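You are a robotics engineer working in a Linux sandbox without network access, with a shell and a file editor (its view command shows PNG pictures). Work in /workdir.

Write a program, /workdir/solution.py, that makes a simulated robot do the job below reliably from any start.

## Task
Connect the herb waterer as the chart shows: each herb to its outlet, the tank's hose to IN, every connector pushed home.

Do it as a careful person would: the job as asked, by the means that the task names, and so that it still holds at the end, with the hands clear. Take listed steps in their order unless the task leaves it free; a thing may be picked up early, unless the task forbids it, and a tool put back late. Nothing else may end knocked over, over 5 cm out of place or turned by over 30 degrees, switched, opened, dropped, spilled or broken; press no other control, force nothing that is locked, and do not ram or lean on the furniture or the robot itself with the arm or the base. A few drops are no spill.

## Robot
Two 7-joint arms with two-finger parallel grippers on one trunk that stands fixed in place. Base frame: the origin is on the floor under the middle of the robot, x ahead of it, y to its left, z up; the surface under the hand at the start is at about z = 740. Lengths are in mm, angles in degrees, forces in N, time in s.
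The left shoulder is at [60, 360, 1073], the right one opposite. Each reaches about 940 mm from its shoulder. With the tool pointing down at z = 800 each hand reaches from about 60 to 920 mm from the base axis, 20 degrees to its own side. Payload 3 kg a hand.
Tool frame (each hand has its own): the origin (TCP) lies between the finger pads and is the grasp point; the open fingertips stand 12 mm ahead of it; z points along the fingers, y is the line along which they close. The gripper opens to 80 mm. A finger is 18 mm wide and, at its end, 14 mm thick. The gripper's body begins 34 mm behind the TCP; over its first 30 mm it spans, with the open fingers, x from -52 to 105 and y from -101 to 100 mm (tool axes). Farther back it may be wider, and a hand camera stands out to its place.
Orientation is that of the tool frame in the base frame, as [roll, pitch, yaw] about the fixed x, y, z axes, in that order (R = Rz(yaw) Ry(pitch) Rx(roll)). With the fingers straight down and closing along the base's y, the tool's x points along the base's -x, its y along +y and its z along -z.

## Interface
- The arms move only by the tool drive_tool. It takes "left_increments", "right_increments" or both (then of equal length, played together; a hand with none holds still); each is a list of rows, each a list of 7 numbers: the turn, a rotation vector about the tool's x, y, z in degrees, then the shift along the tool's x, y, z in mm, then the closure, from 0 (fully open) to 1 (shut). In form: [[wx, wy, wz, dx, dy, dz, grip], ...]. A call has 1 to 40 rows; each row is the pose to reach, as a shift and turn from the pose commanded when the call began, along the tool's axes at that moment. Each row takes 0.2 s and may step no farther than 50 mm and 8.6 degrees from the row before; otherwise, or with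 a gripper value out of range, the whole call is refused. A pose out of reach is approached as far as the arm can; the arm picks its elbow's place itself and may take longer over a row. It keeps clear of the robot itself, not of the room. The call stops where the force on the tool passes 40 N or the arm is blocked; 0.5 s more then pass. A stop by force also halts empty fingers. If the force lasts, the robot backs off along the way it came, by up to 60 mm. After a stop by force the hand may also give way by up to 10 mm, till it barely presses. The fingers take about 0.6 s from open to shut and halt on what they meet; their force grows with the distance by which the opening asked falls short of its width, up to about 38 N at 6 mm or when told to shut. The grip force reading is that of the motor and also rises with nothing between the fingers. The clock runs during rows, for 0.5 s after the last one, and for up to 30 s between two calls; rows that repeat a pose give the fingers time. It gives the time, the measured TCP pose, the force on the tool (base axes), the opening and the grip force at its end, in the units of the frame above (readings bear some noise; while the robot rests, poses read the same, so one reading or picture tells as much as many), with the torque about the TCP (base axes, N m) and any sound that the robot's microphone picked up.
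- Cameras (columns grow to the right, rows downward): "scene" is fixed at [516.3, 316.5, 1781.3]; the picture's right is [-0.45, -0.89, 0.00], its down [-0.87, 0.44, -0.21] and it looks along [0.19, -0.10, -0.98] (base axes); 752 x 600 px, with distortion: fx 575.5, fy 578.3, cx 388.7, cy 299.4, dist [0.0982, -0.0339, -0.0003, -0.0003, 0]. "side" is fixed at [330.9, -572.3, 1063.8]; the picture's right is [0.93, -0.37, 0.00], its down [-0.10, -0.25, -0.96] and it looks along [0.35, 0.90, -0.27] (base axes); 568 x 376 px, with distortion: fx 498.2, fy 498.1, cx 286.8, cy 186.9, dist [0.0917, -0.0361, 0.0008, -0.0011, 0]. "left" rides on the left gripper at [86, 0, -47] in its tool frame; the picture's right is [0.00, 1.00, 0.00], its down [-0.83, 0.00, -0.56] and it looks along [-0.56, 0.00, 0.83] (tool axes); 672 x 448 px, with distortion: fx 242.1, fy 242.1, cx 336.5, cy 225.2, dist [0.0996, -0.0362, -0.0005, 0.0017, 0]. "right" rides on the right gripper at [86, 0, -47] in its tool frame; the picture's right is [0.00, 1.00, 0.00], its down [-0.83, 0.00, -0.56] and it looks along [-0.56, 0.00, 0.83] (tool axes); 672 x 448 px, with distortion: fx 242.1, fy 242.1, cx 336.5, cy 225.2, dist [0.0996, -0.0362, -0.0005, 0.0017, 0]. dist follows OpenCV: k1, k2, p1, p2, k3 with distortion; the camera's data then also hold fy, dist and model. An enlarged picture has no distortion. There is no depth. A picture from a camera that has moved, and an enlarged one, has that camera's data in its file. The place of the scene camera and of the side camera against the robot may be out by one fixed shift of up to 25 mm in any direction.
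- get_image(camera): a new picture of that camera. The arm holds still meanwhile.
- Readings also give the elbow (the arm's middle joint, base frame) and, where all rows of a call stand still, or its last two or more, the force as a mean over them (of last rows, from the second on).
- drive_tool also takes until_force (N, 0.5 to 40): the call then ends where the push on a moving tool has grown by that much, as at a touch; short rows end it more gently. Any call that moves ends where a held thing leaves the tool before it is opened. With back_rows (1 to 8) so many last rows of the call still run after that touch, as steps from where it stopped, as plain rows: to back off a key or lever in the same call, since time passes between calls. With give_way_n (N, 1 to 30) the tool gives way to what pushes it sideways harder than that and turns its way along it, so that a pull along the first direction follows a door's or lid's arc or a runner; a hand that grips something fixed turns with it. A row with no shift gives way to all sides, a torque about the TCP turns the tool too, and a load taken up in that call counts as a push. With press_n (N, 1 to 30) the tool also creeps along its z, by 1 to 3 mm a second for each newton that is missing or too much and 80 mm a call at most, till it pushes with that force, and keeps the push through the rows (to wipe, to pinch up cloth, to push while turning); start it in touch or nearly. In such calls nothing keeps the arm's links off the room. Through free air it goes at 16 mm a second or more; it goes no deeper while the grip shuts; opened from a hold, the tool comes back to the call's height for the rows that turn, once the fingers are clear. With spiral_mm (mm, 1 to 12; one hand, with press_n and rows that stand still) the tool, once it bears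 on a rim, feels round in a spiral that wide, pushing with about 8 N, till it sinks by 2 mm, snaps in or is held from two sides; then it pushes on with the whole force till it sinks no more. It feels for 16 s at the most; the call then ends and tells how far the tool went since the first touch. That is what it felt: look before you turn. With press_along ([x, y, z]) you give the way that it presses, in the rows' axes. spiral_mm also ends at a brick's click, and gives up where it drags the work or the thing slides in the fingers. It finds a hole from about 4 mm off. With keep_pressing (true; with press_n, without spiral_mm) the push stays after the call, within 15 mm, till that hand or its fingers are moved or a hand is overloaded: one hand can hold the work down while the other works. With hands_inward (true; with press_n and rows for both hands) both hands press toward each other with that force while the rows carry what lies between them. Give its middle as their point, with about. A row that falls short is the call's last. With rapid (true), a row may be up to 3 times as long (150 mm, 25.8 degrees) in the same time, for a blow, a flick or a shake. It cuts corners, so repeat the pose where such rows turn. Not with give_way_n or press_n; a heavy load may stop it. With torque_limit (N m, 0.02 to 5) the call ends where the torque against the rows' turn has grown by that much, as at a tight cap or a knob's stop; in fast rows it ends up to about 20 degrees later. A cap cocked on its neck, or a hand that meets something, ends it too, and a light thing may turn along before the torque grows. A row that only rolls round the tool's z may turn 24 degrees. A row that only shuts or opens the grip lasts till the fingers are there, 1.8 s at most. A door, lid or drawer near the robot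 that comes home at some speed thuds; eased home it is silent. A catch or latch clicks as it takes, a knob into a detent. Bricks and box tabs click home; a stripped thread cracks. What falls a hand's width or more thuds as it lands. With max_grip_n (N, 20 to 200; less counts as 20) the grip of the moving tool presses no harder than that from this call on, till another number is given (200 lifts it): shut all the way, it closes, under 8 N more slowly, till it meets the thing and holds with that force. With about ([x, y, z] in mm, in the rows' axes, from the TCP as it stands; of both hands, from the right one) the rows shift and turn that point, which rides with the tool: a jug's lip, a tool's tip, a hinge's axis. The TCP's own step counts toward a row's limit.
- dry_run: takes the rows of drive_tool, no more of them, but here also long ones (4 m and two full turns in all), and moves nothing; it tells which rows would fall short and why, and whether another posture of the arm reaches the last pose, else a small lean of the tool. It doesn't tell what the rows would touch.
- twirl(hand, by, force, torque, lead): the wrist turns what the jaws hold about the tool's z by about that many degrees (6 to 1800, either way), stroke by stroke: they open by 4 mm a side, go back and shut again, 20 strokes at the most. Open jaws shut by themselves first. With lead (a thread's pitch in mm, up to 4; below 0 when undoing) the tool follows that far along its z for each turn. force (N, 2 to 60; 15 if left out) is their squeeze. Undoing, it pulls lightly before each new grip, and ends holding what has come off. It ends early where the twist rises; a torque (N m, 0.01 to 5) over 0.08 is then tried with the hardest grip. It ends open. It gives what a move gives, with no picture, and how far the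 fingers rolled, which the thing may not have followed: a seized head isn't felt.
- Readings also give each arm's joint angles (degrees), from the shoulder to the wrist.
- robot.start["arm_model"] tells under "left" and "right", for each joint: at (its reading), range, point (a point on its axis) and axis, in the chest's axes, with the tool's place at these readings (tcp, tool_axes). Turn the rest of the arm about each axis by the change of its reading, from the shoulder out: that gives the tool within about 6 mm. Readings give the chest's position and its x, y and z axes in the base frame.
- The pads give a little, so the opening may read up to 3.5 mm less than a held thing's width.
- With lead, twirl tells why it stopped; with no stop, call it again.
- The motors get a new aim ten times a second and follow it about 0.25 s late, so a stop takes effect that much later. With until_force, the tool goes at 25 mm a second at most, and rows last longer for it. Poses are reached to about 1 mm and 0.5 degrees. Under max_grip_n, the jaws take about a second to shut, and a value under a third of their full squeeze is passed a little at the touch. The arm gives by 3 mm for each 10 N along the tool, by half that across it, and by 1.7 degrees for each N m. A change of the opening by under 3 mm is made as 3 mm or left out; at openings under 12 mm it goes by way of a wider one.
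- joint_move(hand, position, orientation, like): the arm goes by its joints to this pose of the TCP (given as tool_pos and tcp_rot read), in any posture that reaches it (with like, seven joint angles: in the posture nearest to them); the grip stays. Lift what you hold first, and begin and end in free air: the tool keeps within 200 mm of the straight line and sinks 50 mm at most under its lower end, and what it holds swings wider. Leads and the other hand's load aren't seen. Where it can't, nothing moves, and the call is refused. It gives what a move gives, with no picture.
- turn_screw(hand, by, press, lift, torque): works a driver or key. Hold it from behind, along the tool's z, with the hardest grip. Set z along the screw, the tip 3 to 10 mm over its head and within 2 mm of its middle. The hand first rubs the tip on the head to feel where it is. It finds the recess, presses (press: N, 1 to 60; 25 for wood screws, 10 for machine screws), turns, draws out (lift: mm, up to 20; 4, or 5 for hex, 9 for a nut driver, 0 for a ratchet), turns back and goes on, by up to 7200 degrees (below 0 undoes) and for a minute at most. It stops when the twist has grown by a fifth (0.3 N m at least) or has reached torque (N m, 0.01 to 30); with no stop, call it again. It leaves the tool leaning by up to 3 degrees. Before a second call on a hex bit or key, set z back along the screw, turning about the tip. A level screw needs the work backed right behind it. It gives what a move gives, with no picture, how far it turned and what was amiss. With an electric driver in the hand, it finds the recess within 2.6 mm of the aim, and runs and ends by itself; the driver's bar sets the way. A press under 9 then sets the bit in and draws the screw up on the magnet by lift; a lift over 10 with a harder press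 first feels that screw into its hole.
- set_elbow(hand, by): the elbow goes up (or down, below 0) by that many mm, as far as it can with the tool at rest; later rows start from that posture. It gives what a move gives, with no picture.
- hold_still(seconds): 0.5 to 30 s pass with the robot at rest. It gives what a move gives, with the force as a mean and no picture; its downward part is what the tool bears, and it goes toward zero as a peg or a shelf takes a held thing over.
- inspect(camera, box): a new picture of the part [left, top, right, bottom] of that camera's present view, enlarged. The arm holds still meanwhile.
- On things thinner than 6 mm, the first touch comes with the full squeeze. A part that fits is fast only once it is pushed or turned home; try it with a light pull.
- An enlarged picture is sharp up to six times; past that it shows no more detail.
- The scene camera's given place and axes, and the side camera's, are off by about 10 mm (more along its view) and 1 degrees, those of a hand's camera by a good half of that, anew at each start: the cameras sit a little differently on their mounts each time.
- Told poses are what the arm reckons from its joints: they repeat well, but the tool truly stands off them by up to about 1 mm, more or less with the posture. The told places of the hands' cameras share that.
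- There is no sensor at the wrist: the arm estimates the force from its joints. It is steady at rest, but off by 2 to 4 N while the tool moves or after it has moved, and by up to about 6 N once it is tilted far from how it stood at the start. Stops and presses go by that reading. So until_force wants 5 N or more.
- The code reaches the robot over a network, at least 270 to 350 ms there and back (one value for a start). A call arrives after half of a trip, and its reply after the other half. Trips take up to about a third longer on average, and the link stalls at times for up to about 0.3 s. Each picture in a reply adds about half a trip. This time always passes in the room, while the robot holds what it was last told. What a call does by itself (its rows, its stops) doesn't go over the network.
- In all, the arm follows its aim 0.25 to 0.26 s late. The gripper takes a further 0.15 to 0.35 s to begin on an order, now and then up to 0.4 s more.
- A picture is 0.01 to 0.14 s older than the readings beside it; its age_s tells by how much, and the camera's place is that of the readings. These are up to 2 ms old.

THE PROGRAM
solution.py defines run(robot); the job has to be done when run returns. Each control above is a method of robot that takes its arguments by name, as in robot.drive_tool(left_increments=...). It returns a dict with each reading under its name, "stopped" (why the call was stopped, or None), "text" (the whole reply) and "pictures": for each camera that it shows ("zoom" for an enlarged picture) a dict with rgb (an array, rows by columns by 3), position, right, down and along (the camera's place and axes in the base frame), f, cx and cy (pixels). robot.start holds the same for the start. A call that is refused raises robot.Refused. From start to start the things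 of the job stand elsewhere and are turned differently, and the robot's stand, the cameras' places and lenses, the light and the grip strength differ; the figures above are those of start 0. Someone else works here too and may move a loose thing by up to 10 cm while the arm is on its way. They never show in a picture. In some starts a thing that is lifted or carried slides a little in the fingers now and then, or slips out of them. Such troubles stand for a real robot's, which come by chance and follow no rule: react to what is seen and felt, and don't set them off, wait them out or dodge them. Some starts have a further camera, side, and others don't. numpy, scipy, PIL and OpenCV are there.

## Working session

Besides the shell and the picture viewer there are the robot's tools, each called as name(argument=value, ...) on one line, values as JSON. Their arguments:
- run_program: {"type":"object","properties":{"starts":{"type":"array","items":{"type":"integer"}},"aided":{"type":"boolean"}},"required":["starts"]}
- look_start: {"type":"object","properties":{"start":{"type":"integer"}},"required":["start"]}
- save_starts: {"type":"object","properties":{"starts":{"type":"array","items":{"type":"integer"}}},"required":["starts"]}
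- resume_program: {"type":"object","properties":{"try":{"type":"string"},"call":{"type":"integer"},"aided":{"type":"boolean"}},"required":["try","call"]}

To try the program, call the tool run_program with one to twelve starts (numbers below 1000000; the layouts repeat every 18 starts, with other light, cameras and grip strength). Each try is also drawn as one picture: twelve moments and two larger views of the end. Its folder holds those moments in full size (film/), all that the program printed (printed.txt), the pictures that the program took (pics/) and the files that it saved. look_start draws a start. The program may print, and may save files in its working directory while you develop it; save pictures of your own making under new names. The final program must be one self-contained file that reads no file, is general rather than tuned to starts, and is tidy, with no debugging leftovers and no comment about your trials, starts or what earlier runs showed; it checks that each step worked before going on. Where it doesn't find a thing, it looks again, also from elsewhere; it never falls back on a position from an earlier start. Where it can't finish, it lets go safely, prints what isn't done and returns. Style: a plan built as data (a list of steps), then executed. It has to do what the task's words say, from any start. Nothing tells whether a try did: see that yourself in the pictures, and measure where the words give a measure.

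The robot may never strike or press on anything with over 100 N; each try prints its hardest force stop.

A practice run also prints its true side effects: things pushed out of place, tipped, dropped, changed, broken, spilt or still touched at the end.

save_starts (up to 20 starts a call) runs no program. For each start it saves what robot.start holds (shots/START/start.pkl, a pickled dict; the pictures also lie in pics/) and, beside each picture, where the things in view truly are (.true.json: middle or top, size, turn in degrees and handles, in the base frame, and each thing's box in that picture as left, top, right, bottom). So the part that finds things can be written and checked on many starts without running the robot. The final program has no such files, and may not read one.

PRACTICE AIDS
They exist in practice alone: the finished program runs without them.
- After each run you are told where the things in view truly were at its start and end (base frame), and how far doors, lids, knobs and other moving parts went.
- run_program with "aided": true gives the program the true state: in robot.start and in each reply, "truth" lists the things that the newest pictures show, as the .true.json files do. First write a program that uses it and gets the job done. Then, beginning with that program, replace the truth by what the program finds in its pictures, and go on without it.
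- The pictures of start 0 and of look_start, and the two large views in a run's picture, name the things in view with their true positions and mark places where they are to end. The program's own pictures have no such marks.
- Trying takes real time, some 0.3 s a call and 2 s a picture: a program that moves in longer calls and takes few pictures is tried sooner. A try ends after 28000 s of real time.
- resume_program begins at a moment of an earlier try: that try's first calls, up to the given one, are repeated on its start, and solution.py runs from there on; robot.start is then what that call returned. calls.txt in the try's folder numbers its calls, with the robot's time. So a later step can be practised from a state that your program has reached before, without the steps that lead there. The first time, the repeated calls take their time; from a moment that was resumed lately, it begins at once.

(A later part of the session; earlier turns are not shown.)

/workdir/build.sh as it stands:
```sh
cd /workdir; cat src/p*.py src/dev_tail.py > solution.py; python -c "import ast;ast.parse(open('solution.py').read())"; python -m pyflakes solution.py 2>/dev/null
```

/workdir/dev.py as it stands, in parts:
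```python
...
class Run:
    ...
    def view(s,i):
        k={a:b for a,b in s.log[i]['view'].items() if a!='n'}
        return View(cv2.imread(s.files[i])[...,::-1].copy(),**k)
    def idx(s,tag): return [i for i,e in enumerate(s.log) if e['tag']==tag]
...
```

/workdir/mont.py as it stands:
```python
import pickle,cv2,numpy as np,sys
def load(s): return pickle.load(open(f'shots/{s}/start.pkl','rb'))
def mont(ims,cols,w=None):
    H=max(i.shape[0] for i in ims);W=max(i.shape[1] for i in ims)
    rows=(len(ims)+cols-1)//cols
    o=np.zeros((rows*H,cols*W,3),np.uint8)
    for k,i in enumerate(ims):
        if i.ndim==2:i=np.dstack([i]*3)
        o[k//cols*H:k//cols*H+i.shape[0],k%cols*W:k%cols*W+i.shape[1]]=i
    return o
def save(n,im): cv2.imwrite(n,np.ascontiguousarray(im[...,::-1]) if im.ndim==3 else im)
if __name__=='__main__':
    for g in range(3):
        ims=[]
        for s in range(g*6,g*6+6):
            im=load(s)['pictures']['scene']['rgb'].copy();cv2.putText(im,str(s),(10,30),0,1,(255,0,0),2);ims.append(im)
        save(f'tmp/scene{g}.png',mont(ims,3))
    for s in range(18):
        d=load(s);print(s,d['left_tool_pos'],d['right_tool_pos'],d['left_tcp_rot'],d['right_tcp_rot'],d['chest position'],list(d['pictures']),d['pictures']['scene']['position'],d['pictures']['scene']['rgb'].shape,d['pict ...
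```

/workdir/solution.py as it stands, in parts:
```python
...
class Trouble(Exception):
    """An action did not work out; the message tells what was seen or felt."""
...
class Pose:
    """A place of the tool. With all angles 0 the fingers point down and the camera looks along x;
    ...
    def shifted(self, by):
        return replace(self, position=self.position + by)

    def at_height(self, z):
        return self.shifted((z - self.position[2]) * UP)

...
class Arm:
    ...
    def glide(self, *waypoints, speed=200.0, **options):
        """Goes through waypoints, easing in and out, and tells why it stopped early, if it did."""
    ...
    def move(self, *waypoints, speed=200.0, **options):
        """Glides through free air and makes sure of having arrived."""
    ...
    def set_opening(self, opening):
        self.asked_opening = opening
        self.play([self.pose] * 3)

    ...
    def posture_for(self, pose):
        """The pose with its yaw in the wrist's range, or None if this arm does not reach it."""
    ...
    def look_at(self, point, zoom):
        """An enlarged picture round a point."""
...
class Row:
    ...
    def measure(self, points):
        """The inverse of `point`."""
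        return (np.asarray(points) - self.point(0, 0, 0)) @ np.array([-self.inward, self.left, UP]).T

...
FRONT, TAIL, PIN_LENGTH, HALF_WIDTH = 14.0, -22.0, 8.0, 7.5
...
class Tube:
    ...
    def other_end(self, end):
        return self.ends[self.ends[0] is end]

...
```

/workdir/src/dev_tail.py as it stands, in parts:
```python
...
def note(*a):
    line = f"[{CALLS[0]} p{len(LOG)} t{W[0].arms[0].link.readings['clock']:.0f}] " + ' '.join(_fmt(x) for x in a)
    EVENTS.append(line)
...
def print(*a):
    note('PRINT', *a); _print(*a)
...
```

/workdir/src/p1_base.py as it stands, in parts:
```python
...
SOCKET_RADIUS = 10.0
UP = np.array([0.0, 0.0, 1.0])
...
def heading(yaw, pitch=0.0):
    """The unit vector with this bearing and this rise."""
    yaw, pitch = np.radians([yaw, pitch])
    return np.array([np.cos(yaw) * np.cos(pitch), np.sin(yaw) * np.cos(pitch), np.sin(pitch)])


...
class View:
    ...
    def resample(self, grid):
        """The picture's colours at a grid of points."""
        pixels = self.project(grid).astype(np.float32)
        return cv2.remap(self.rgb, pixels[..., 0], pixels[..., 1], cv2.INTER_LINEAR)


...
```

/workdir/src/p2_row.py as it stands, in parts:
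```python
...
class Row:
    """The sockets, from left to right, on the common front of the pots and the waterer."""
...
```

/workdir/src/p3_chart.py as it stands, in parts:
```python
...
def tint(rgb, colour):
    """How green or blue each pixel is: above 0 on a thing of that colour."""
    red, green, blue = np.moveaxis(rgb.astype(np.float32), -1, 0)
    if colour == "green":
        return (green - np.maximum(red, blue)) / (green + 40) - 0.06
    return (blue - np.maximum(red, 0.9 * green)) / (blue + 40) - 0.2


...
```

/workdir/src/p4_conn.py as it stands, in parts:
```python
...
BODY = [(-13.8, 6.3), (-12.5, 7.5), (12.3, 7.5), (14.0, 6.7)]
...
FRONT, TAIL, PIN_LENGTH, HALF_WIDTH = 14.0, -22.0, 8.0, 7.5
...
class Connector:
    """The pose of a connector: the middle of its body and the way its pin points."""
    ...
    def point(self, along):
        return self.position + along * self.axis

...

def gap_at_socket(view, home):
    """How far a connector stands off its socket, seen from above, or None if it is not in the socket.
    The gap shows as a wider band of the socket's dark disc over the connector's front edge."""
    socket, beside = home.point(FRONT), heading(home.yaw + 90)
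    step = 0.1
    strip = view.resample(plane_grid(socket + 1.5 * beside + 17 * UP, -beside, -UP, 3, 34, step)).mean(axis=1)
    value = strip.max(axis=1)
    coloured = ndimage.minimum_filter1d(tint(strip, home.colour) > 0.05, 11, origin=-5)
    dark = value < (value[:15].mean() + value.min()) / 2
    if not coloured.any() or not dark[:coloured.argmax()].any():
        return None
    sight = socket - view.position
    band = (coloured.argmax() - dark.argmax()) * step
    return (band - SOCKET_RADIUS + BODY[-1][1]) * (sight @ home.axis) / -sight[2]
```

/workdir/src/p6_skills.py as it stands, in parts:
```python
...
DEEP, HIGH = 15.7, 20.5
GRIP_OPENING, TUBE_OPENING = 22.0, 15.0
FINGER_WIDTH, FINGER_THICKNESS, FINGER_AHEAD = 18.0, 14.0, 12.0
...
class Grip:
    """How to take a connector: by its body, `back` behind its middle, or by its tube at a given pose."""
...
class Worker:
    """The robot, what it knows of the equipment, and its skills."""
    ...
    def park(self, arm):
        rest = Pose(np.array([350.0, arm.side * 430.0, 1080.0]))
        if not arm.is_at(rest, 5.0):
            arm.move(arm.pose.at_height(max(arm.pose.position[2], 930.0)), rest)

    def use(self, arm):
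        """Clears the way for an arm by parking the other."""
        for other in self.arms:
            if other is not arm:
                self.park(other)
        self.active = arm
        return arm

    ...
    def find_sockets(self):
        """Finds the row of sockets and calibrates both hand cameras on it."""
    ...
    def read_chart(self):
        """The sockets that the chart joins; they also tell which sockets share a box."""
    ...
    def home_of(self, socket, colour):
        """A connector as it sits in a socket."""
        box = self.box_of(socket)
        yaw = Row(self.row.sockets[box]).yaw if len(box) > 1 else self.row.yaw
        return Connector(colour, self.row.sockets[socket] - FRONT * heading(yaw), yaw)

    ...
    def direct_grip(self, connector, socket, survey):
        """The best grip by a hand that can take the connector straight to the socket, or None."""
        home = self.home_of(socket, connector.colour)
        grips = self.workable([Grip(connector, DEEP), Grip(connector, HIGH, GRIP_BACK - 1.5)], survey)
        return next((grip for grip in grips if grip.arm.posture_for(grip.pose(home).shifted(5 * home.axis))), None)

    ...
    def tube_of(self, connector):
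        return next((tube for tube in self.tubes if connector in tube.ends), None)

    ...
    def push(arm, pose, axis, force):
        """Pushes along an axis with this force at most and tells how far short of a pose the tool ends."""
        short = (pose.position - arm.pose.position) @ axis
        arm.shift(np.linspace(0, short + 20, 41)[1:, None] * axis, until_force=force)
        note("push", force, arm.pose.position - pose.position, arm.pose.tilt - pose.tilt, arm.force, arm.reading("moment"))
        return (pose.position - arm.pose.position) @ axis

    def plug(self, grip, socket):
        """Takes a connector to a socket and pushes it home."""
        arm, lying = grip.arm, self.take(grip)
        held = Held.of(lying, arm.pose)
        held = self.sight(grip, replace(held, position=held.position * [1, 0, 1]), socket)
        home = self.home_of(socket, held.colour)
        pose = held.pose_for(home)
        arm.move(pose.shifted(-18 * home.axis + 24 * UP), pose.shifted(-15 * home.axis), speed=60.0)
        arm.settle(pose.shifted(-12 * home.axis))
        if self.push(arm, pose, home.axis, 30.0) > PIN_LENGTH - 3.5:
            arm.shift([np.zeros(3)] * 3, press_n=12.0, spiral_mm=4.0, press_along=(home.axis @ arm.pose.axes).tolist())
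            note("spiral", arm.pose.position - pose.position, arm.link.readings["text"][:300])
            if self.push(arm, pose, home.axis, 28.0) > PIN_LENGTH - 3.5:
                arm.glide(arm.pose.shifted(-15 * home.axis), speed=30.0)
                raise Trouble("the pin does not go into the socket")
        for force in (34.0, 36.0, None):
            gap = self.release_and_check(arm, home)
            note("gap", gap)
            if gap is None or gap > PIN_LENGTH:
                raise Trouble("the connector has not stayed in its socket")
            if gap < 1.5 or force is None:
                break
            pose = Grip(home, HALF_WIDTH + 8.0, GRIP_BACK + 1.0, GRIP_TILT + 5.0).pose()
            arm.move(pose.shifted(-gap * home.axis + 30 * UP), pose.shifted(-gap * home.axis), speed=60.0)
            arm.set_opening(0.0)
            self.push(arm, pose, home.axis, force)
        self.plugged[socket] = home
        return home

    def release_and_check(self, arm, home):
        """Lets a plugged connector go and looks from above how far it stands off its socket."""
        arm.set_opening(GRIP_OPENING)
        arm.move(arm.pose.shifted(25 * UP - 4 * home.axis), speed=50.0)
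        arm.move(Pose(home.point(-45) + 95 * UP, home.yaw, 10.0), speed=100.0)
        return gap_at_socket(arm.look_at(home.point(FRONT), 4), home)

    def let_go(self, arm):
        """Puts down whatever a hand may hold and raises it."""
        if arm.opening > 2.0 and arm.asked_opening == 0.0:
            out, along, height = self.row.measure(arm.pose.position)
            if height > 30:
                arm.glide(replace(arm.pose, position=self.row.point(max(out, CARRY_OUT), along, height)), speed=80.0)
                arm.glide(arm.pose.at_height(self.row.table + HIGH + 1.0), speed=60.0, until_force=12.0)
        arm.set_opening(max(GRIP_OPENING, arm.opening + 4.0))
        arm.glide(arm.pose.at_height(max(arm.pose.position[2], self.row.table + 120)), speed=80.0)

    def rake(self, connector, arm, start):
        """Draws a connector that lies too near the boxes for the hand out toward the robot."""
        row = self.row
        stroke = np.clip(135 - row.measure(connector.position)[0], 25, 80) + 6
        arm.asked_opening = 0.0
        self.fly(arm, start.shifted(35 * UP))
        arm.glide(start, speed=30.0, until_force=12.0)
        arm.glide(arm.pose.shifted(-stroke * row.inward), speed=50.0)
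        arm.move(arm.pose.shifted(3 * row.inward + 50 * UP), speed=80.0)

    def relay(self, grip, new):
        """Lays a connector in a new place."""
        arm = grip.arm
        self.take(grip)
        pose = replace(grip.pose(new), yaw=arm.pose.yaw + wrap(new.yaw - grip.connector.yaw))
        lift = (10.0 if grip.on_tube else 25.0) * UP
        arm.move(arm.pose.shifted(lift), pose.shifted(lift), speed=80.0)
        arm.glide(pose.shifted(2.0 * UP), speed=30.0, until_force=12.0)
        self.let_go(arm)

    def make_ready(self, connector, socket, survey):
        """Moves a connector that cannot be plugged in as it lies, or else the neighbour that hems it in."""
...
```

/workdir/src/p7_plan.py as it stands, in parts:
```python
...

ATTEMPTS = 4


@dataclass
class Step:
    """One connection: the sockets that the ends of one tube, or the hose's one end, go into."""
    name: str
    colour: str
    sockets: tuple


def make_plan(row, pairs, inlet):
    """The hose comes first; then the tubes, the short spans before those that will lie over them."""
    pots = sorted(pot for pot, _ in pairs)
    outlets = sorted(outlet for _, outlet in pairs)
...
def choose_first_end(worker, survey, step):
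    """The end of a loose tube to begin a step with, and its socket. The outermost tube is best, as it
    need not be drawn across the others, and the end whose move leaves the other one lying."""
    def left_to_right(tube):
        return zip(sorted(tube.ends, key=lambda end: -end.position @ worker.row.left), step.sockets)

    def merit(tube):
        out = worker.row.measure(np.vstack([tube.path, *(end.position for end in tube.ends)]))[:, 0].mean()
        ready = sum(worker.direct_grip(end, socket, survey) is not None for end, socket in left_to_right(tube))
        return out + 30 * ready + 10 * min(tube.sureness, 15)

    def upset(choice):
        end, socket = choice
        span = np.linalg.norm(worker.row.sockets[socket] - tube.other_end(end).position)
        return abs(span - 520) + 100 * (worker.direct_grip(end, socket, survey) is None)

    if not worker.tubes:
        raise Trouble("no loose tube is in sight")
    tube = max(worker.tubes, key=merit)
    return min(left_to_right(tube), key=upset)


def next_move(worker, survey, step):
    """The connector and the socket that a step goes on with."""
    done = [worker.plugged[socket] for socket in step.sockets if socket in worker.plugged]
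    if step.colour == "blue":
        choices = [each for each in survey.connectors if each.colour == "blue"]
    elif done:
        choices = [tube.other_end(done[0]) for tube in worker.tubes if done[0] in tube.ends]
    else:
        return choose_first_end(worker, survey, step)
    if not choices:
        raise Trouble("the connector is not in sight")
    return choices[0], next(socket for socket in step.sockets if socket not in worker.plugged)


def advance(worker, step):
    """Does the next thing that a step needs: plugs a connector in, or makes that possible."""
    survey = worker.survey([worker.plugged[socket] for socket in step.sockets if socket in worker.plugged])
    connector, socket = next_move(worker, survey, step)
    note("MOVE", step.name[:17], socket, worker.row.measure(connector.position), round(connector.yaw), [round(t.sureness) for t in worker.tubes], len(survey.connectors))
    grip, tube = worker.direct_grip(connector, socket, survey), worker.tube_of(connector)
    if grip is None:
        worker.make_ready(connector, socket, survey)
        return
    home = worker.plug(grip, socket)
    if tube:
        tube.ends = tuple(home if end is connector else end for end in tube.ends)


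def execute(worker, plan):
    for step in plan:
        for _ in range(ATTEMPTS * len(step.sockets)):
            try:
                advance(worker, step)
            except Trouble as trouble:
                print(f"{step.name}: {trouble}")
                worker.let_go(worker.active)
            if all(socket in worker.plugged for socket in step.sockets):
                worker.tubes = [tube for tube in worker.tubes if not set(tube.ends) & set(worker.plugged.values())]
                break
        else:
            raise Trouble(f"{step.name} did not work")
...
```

View /workdir/tmp/a.png

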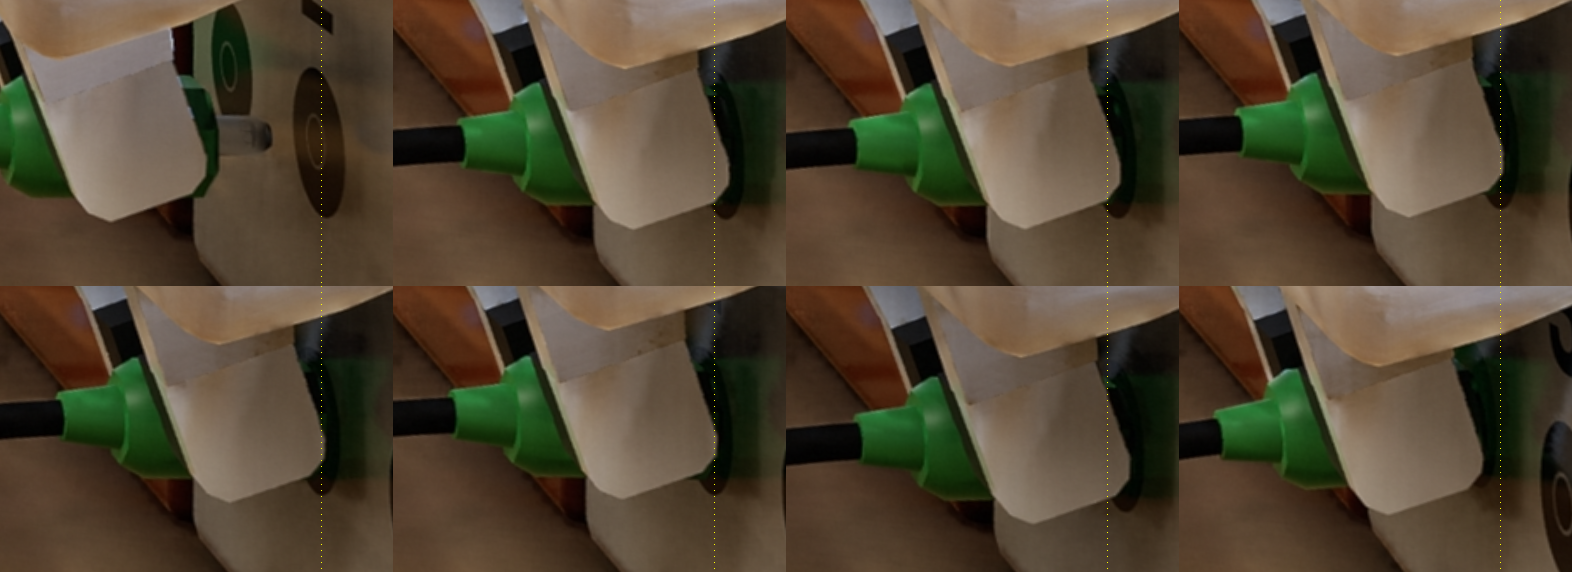

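```bash
cd /workdir && cat > t1.py <<'E'
from dev import *
r=Run('015_start0')
I=r.idx('release_and_check')
ims=[]
print(r.log[I[0]]['truth'][:3])
for i in I:
    v=r.view(i); im=cv2.rotate(v.rgb,cv2.ROTATE_180); im=cv2.resize(im,(420,280),interpolation=cv2.INTER_AREA)
    cv2.putText(im,str(i+1),(5,20),0,.7,(255,255,0),2); ims.append(im)
save('tmp/a.png',mont(ims,4))
E
python t1.py
```

```text
[{'name': 'black tube', 'centre': [531.0, 295.0, 743.0], 'corners': [[536.0, 19.0, 748.0], [526.0, 571.0, 748.0], [526.0, 571.0, 748.0], [536.0, 19.0, 748.0]], 'top_z': 748.0}, {'name': 'green connector', 'centre': [526.0, 592.0, 748.0], 'size': [15.0, 15.0, 46.0], 'yaw': 169.0, 'tilt': 90, 'foot_top_z': [740.0, 755.0]}, {'name': 'green connector', 'centre': [536.0, -2.0, 748.0], 'size': [15.0, 15.0, 46.0], 'yaw': 177.0, 'tilt': 90, 'foot_top_z': [740.0, 755.0]}]
```

View /workdir/tmp/a.png

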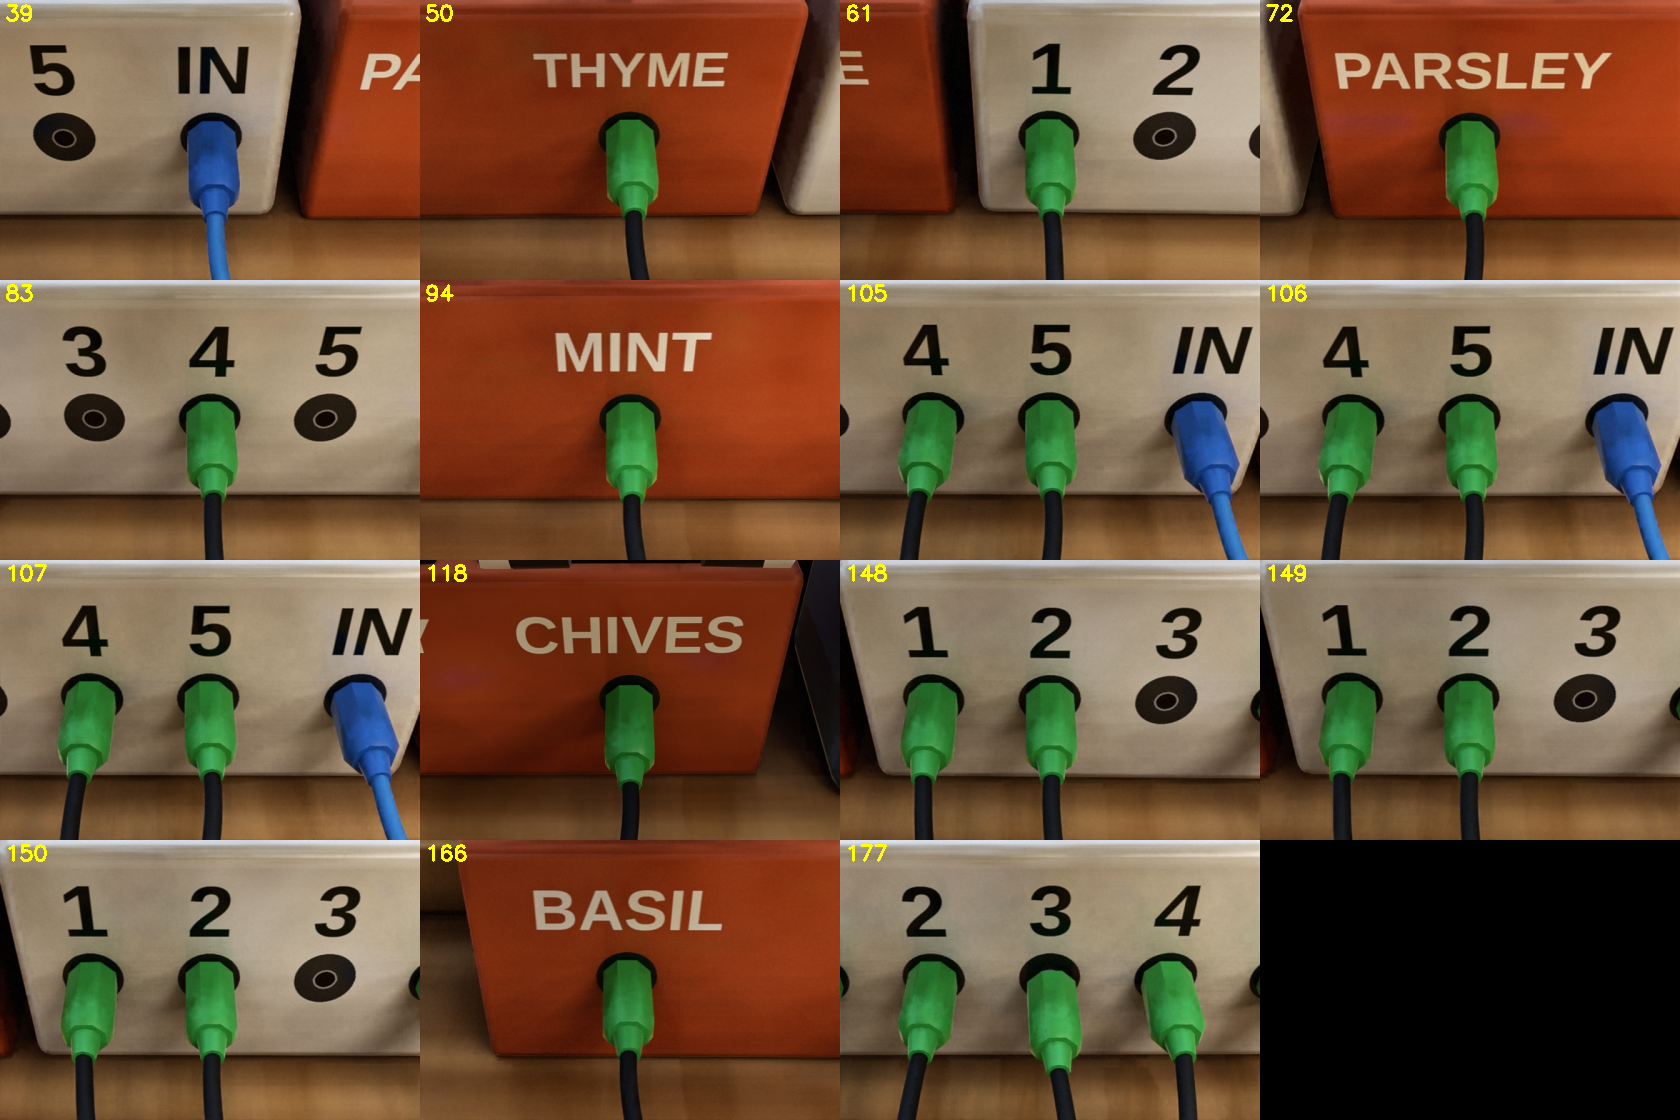

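```bash
cd /workdir && python - <<'E'
s=open('src/p4_conn.py').read()
i=s.index('def gap_at_socket')
s=s[:i]+'''def gap_at_socket(view, home):
    """How far a connector stands off its socket, seen from above, or None if it is not in the socket.
    The gap shows as a wider band of the socket's dark disc over the connector's front edge."""
    socket, beside = home.point(FRONT), heading(home.yaw + 90)
    heights = np.arange(16.0, -14.0, -0.1)
    strip = view.resample(socket + heights[:, None, None] * UP + np.linspace(-1.5, 1.5, 15)[:, None] * beside).mean(axis=1)
    value = strip.max(axis=1)
    solid = (tint(strip, home.colour) > 0.1) & (value > value.min() + 15)
    solid = ndimage.minimum_filter1d(solid, 31, origin=-15)
    if solid.argmax() < 40:
        return None
    darkest = max(solid.argmax() - 10 - value[solid.argmax() - 10::-1][:25].argmin(), 1)
    dark = value[darkest]
    top = darkest - np.argmax(value[darkest::-1] > (dark + value[:darkest].max()) / 2)
    bottom = darkest + np.argmax(value[darkest:] > (dark + value[solid.argmax() + 15]) / 2)
    if abs(heights[top] - SOCKET_RADIUS) > 5.0:
        return None
    sight = socket - view.position
    return (heights[top] - heights[bottom] - SOCKET_RADIUS + BODY[-1][1]) * (sight @ home.axis) / -sight[2]
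'''
open('src/p4_conn.py','w').write(s)
E
cat > t1.py <<'E'
from dev import *
import matplotlib; matplotlib.use('Agg')
E
python -c "import matplotlib" ; cat > t1.py <<'E'
from dev import *
r=Run('015_start0')
I=r.idx('release_and_check')
socks=[8,2,3,9,6,1,7,7,7,10,4,4,4,0,5]
ims=[]
for i,k in zip(I,socks):
    v=r.view(i); row=Row(r.log[i]['sockets'])
    home=Connector('blue' if k==8 else 'green',row.sockets[k]-FRONT*row.inward,row.yaw)
    print(i+1,k,gap_at_socket(v,home))
    socket, beside = home.point(FRONT), heading(home.yaw + 90)
    heights = np.arange(16.0, -14.0, -0.1)
    im=v.resample(socket + heights[:, None, None] * UP + np.linspace(-10, 10, 200)[:, None] * beside)
    strip=im[:,85:115].mean(axis=1)
    im=im.copy()
    for ch,col in ((strip.max(axis=1),(255,255,255)),(100+200*tint(strip,home.colour),(255,0,255))):
        cv2.polylines(im,[np.column_stack([ch*0.75,np.arange(len(ch))]).astype(np.int32)],False,col,1)
    ims.append(im)
save('tmp/a.png',mont(ims,8))
E
python t1.py
```

```text
39 8 0.12600359956040272
50 2 -0.12621988797365244
61 3 -1.4448256363098377e-14
72 9 -1.4683582259082847e-14
83 6 -0.1248383851854748
94 1 -0.12636497696628984
105 7 -0.25477499222648714
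106 7 -0.12658048428536942
107 7 -0.251951346346953
118 10 1.0484383288232395
148 4 -0.12558498030336174
149 4 -0.2528897503814737
150 4 -1.4506674592456336e-14
166 0 -0.12740600850282607
177 5 4.381960619255088Traceback (most recent call last):
  File "<string>", line 1, in <module>
    import matplotlib
ModuleNotFoundError: No module named 'matplotlib'
```

View /workdir/tmp/a.png

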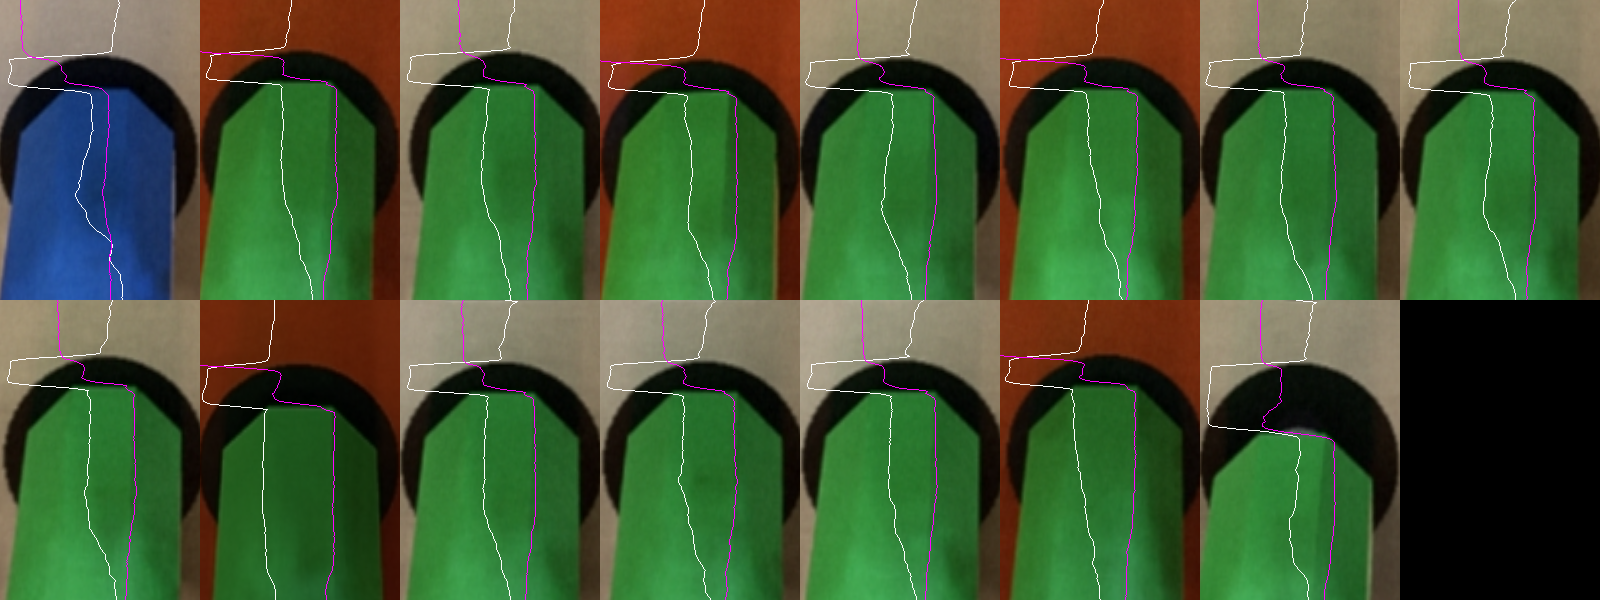

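```bash
cd /workdir && python - <<'E'
s=open('src/p4_conn.py').read()
i=s.index('def gap_at_socket')
s=s[:i]+'''def gap_at_socket(view, home):
    """How far a connector stands off its socket, seen from above, or None if it is not in the socket.
    The gap shows as a wider band of the socket's dark disc over the connector's front edge."""
    socket, beside = home.point(FRONT), heading(home.yaw + 90)
    heights = np.arange(14.0, -12.0, -0.1)
    strip = view.resample(socket + heights[:, None, None] * UP + np.linspace(-2, 2, 15)[:, None] * beside).mean(axis=1)
    slopes = ndimage.gaussian_filter1d(strip, 4, axis=0, order=1)
    rim = slopes[:70].sum(axis=1).argmin()
    front = rim + 15 + (slopes[:, 1 if home.colour == "green" else 2] - slopes[:, 0])[rim + 15:-45].argmax()
    if tint(strip[front + 10:front + 40], home.colour).min() < 0.03:
        return None
    sight = socket - view.position
    return (heights[rim] - heights[front] - SOCKET_RADIUS + BODY[-1][1] + 0.1) * (sight @ home.axis) / -sight[2]
'''
open('src/p4_conn.py','w').write(s)
E
python t1.py; cat > t2.py <<'E'
from dev import *
r=Run('015_start0')
ims=[cv2.rotate(r.view(i).rgb,cv2.ROTATE_180) for i in (128,129,135,136)]
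save('tmp/a.png',mont(ims,2))
E
python t2.py; sed -n 322,326p runs/015_start0/calls.txt | cut -c1-400
```

```text
39 8 -1.409412881482562e-14
50 2 -0.25243977594728984
61 3 -0.12513300379425055
72 9 -0.12717110690476285
83 6 -0.24967677037093472
94 1 -0.1263649769662894
105 7 -0.2547749922264867
106 7 -0.12658048428536897
107 7 -0.37792701952042174
118 10 1.04843832882324
148 4 -0.37675494091005585
149 4 -0.3793346255722028
150 4 -0.25127790111144166
166 0 -0.254812017005637
177 5 4.757557243762669
322 647.5 s drive_tool
323 648.9 s drive_tool
324 650.8 s drive_tool
325 652.4 s drive_tool
326 655.0 s drive_tool
```

View /workdir/tmp/a.png

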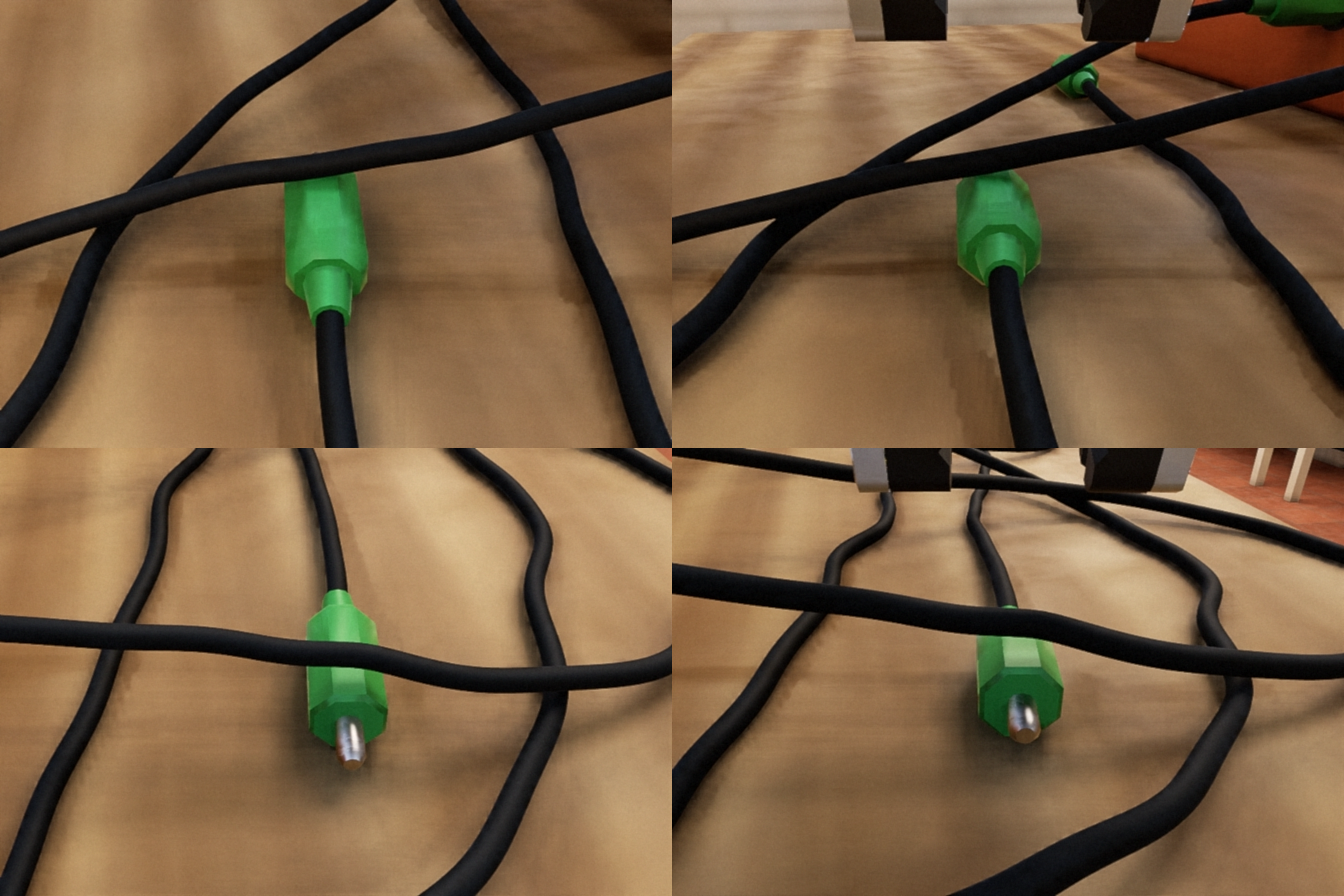

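```bash
cd /workdir && python - <<'E'
s=open('src/p6_skills.py').read()
a=s.index("        for force in (34.0, 36.0, None):")
b=s.index("    def let_go(self, arm):")
s=s[:a]+'''        self.plugged[socket] = home
        self.release(arm, home)
        return home

    @staticmethod
    def release(arm, home):
        arm.set_opening(GRIP_OPENING)
        arm.move(arm.pose.shifted(25 * UP - 4 * home.axis), speed=50.0)

    def gap_at(self, arm, home):
        """Looks, if need be again from elsewhere, how far a plugged connector stands off its socket."""
        for back, height, tilt in ((45, 95, 10.0), (30, 125, 5.0)):
            pose = Pose(home.point(-back) + height * UP, home.yaw, tilt)
            arm.move(arm.pose.at_height(max(arm.pose.position[2], home.position[2] + 60)), pose, speed=150.0)
            gap = gap_at_socket(arm.look_at(home.point(FRONT), 4), home)
            note("gap", gap)
            if gap is not None:
                return gap
        return None

    def seat(self, socket):
        """Makes sure that a plugged connector is home; if it is not, pushes it from behind its body."""
        home = self.plugged[socket]
        pose = Grip(home, HALF_WIDTH + 4.0, BOOT_BACK).pose()
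        arm = self.use(next(arm for arm in (self.active, *self.arms) if arm.posture_for(pose.shifted(5 * home.axis))))
        arm.asked_opening = GRIP_OPENING
        for force in (33.0, 36.0, 36.0, None):
            gap = self.gap_at(arm, home)
            if gap is None:
                del self.plugged[socket]
                raise Trouble("the connector has not stayed in its socket")
            if gap < FLUSH:
                return
            if force is None:
                raise Trouble(f"the connector stays {gap:.1f} mm short of home")
            start = pose.shifted(-gap * home.axis)
            arm.move(start.shifted(30 * UP), speed=100.0)
            arm.glide(start, speed=30.0, until_force=12.0)
            arm.set_opening(0.0)
            note("boot", arm)
            self.push(arm, pose, home.axis, force)
            self.release(arm, home)

'''+s[b:]
s=s.replace("GRIP_OPENING, TUBE_OPENING = 22.0, 15.0","# The tool's distance from a connector's middle when the fingers stand behind its body.\nBOOT_BACK = 29.5\n# The widest gap at which a connector counts as home.\nFLUSH = 0.55\nGRIP_OPENING, TUBE_OPENING = 22.0, 15.0")
open('src/p6_skills.py','w').write(s)

s=open('src/p7_plan.py').read()
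a=s.index("def next_move")
s=s[:a]+'''def next_move(worker, survey, step):
    """The connector and the socket that a step goes on with."""
    done = [worker.plugged[socket] for socket in step.sockets if socket in worker.plugged]
    if step.colour == "blue":
        choices = [each for each in survey.connectors if each.colour == "blue"]
    elif done:
        choices = [tube.other_end(done[0]) for tube in worker.tubes if done[0] in tube.ends]
    else:
        return choose_first_end(worker, survey, step)
    if not choices or choices[0] not in survey.connectors:
        raise Trouble("the connector is not in sight")
    return choices[0], next(socket for socket in step.sockets if socket not in worker.plugged)


def advance(worker, step, plan):
    """Does the next thing that a step needs: plugs a connector in, or makes that possible."""
    survey = worker.survey([worker.plugged[socket] for each in plan if not each.is_plugged(worker)
                            for socket in each.sockets if socket in worker.plugged])
    connector, socket = next_move(worker, survey, step)
    note("MOVE", step.name[:17], socket, worker.row.measure(connector.position), round(connector.yaw), [round(t.sureness) for t in worker.tubes], len(survey.connectors))
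    grip, tube = worker.direct_grip(connector, socket, survey), worker.tube_of(connector)
    if grip is None:
        worker.make_ready(connector, socket, survey)
        return
    home = worker.plug(grip, socket)
    worker.seat(socket)
    if tube:
        tube.ends = tuple(home if end is connector else end for end in tube.ends)


def attempt(worker, name, action, *arguments):
    """Runs an action and tells whether it worked; if not, the hand lets go."""
    try:
        action(*arguments)
    except Trouble as trouble:
        print(f"{name}: {trouble}")
        worker.let_go(worker.active)
        return False
    return True


def execute(worker, plan):
    """Makes the connections and then checks every one; gives the steps that are not done."""
    left_over = plan
    for _ in range(ROUNDS):
        for step in left_over:
            for _ in range(ATTEMPTS * len(step.sockets)):
                if not step.is_plugged(worker):
                    attempt(worker, step.name, advance, worker, step, plan)
            if step.is_plugged(worker):
                ends = {worker.plugged[socket] for socket in step.sockets}
                worker.tubes = [tube for tube in worker.tubes if not ends & set(tube.ends)]
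        names = {socket: step.name for step in plan for socket in step.sockets}
        home = {socket for socket in sorted(worker.plugged) if attempt(worker, names[socket], worker.seat, socket)}
        left_over = [step for step in plan if not home >= set(step.sockets)]
        if not left_over:
            break
    return left_over


def run(robot):
    worker = Worker(robot)
    try:
        worker.find_sockets()
        pairs, inlet = worker.read_chart()
        left_over = execute(worker, make_plan(worker.row, pairs, inlet))
        print("Not done: " + "; ".join(step.name for step in left_over) if left_over else "All connectors are home.")
    except Trouble as trouble:
        print(f"Not done: {trouble}")
    for arm in worker.arms:
        worker.park(arm)
'''
s=s.replace("ATTEMPTS = 4\n","ATTEMPTS = 4\nROUNDS = 2\n")
s=s.replace("""    sockets: tuple

""","""    sockets: tuple

    def is_plugged(self, worker):
        return all(socket in worker.plugged for socket in self.sockets)

""",1)
s=s.replace("""    if not worker.tubes:
        raise Trouble("no loose tube is in sight")
    tube = max(worker.tubes, key=merit)
""","""    loose = [tube for tube in worker.tubes if all(end in survey.connectors for end in tube.ends)]
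    if not loose:
        raise Trouble("no loose tube is in sight")
    tube = max(loose, key=merit)
""")
open('src/p7_plan.py','w').write(s)
E
sh build.sh; cat > ex.py <<'E'
RESUME=('015_start0',455)
def EXPERIMENT(robot):
    w=Worker(robot)
    w.plugged[5]=w.home_of(5,'green')
    for k in (5,10,9,0): w.seat(k)
E
cat src/p*.py src/dev_tail.py ex.py > solution.py
```

```text
(no output)
```

```bash
cd /workdir && python - <<'E'
s=open('src/p7_plan.py').read()
s=s.replace("""    worker.seat(socket)
    if tube:
        tube.ends = tuple(home if end is connector else end for end in tube.ends)
""","""    if tube:
        tube.ends = tuple(home if end is connector else end for end in tube.ends)
    worker.seat(socket)
""")
open('src/p7_plan.py','w').write(s)
E
cat src/p*.py src/dev_tail.py ex.py > solution.py
```

```text
(no output)
```

resume_program(try="015_start0", call=455, aided=true)

```text
start 0: the program ran to its end; ended at 964 s after 26 calls; force stops 0; side effects: none; picture: runs/016_start0/film.png
truly, at the start (base frame, mm): black tube middle [531.0, 295.0, 743.0]; green connector middle [526.0, 592.0, 748.0], turned 169.0 degrees; green connector middle [536.0, -2.0, 748.0], turned 177.0 degrees; black tube middle [590.0, 303.0, 745.0]; green connector middle [615.0, 595.0, 748.0], turned -1.0 degrees; green connector middle [576.0, 9.0, 748.0], turned -158.0 degrees; black tube middle [601.0, 196.0, 743.0]; green connector middle [662.0, 485.0, 748.0], turned 122.0 degrees; green connector middle [571.0, -98.0, 748.0], turned 154.0 degrees; black tube middle [641.0, 144.0, 743.0]; green connector middle [668.0, 439.0, 748.0], turned 160.0 degrees; green connector middle [614.0, -152.0, 748.0], turned 170.0 degrees; black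 tube middle [673.0, 249.0, 743.0]; green connector middle [707.0, 544.0, 748.0], turned 153.0 degrees; green connector middle [642.0, -46.0, 748.0], turned 163.0 degrees; blue hose middle [717.0, -43.0, 745.0]
truly, at the end (base frame, mm): black tube middle [622.0, 314.0, 759.0]; green connector middle [768.0, 385.0, 780.0], turned -22.0 degrees; green connector middle [768.0, 300.0, 780.0], turned 157.0 degrees; black tube middle [625.0, 128.0, 755.0]; green connector middle [768.0, 187.0, 780.0], turned 35.0 degrees; green connector middle [767.0, 14.0, 780.0], turned -114.0 degrees; black tube middle [637.0, 327.0, 757.0]; green connector middle [768.0, 485.0, 780.0], turned -30.0 degrees; green connector middle [768.0, 148.0, 780.0], turned 175.0 degrees; black tube middle [642.0, 107.0, 756.0]; green connector middle [768.0, 263.0, 780.0], turned -89.0 degrees; green connector middle [767.0, -85.0, 779.0], turned 160.0 degrees; black tube middle [650.0, 376.0, 755.0]; green connector middle [768.0, 585.0, 780.0], turned -24.0 degrees; green connector middle [763.0, 223.0, 779.0], turned -113.0 degrees; blue hose middle [686.0, -56.0, 752.0]
Traceback (most recent call last):
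  File "solution.py", line 1574, in run
    (EXPERIMENT or _run)(robot)
    ~~~~~~~~~~~~~~~~~~~~^^^^^^^
  File "solution.py", line 1586, in EXPERIMENT
    for k in (5,10,9,0): w.seat(k)
                         ~~~~~~^^^
  File "solution.py", line 1325, in seat
    raise Trouble(f"the connector stays {gap:.1f} mm short of home")
<run_path>.Trouble: the connector stays 5.1 mm short of home
```

```bash
cd /workdir; cat runs/016_start0/events.txt | head -20; cat > t2.py <<'E'
from dev import *
r=Run(sys.argv[1])
ims=[cv2.rotate(r.view(i).rgb,cv2.ROTATE_180) for i in r.idx('gap_at')]
save('tmp/a.png',mont(ims,2))
E
python t2.py 016_start0
```

```text
[457 p1 t908] gap 4.68
[460 p1 t914] boot left [ 47.1 -12.5  43.7] [ 0.4 28.1  0. ] F[-4.   0.   0.8] o6.7
[461 p1 t920] push 33.00 [-4.3 -1.6 -2.6] -0.80 [-5.3 -0.1  4.9] [ 0.1 -0.1  0. ]
[465 p2 t926] gap 4.89
[468 p2 t933] boot left [ 46.  -12.1  42.9] [ 0.3 28.3  0.1] F[-2.4  0.9  1.2] o6.7
[469 p2 t939] push 36.00 [-3.3 -1.7 -2.7] -0.60 [-6.9  3.3  4.5] [-0.3 -0.1 -0. ]
[473 p3 t945] gap 4.91
[476 p3 t952] boot left [ 46.8 -12.7  42.7] [ 0.5 28.1  0. ] F[-3.8  0.9  0.9] o6.5
[477 p3 t958] push 36.00 [-3.4 -1.6 -3.6] -1.00 [-5.8  1.5  3.9] [-0.1 -0.2 -0. ]
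[481 p4 t964] gap 5.05
[481 p4 t964] PRINT Traceback (most recent call last):
  File "solution.py", line 1574, in run
    (EXPERIMENT or _run)(robot)
    ~~~~~~~~~~~~~~~~~~~~^^^^^^^
  File "solution.py", line 1586, in EXPERIMENT
    for k in (5,10,9,0): w.seat(k)
                         ~~~~~~^^^
  File "solution.py", line 1325, in seat
    raise Trouble(f"the connector stays {gap:.1f} mm short of home")
<run_path>.Trouble: the connector stays 5.1 mm short of home
```

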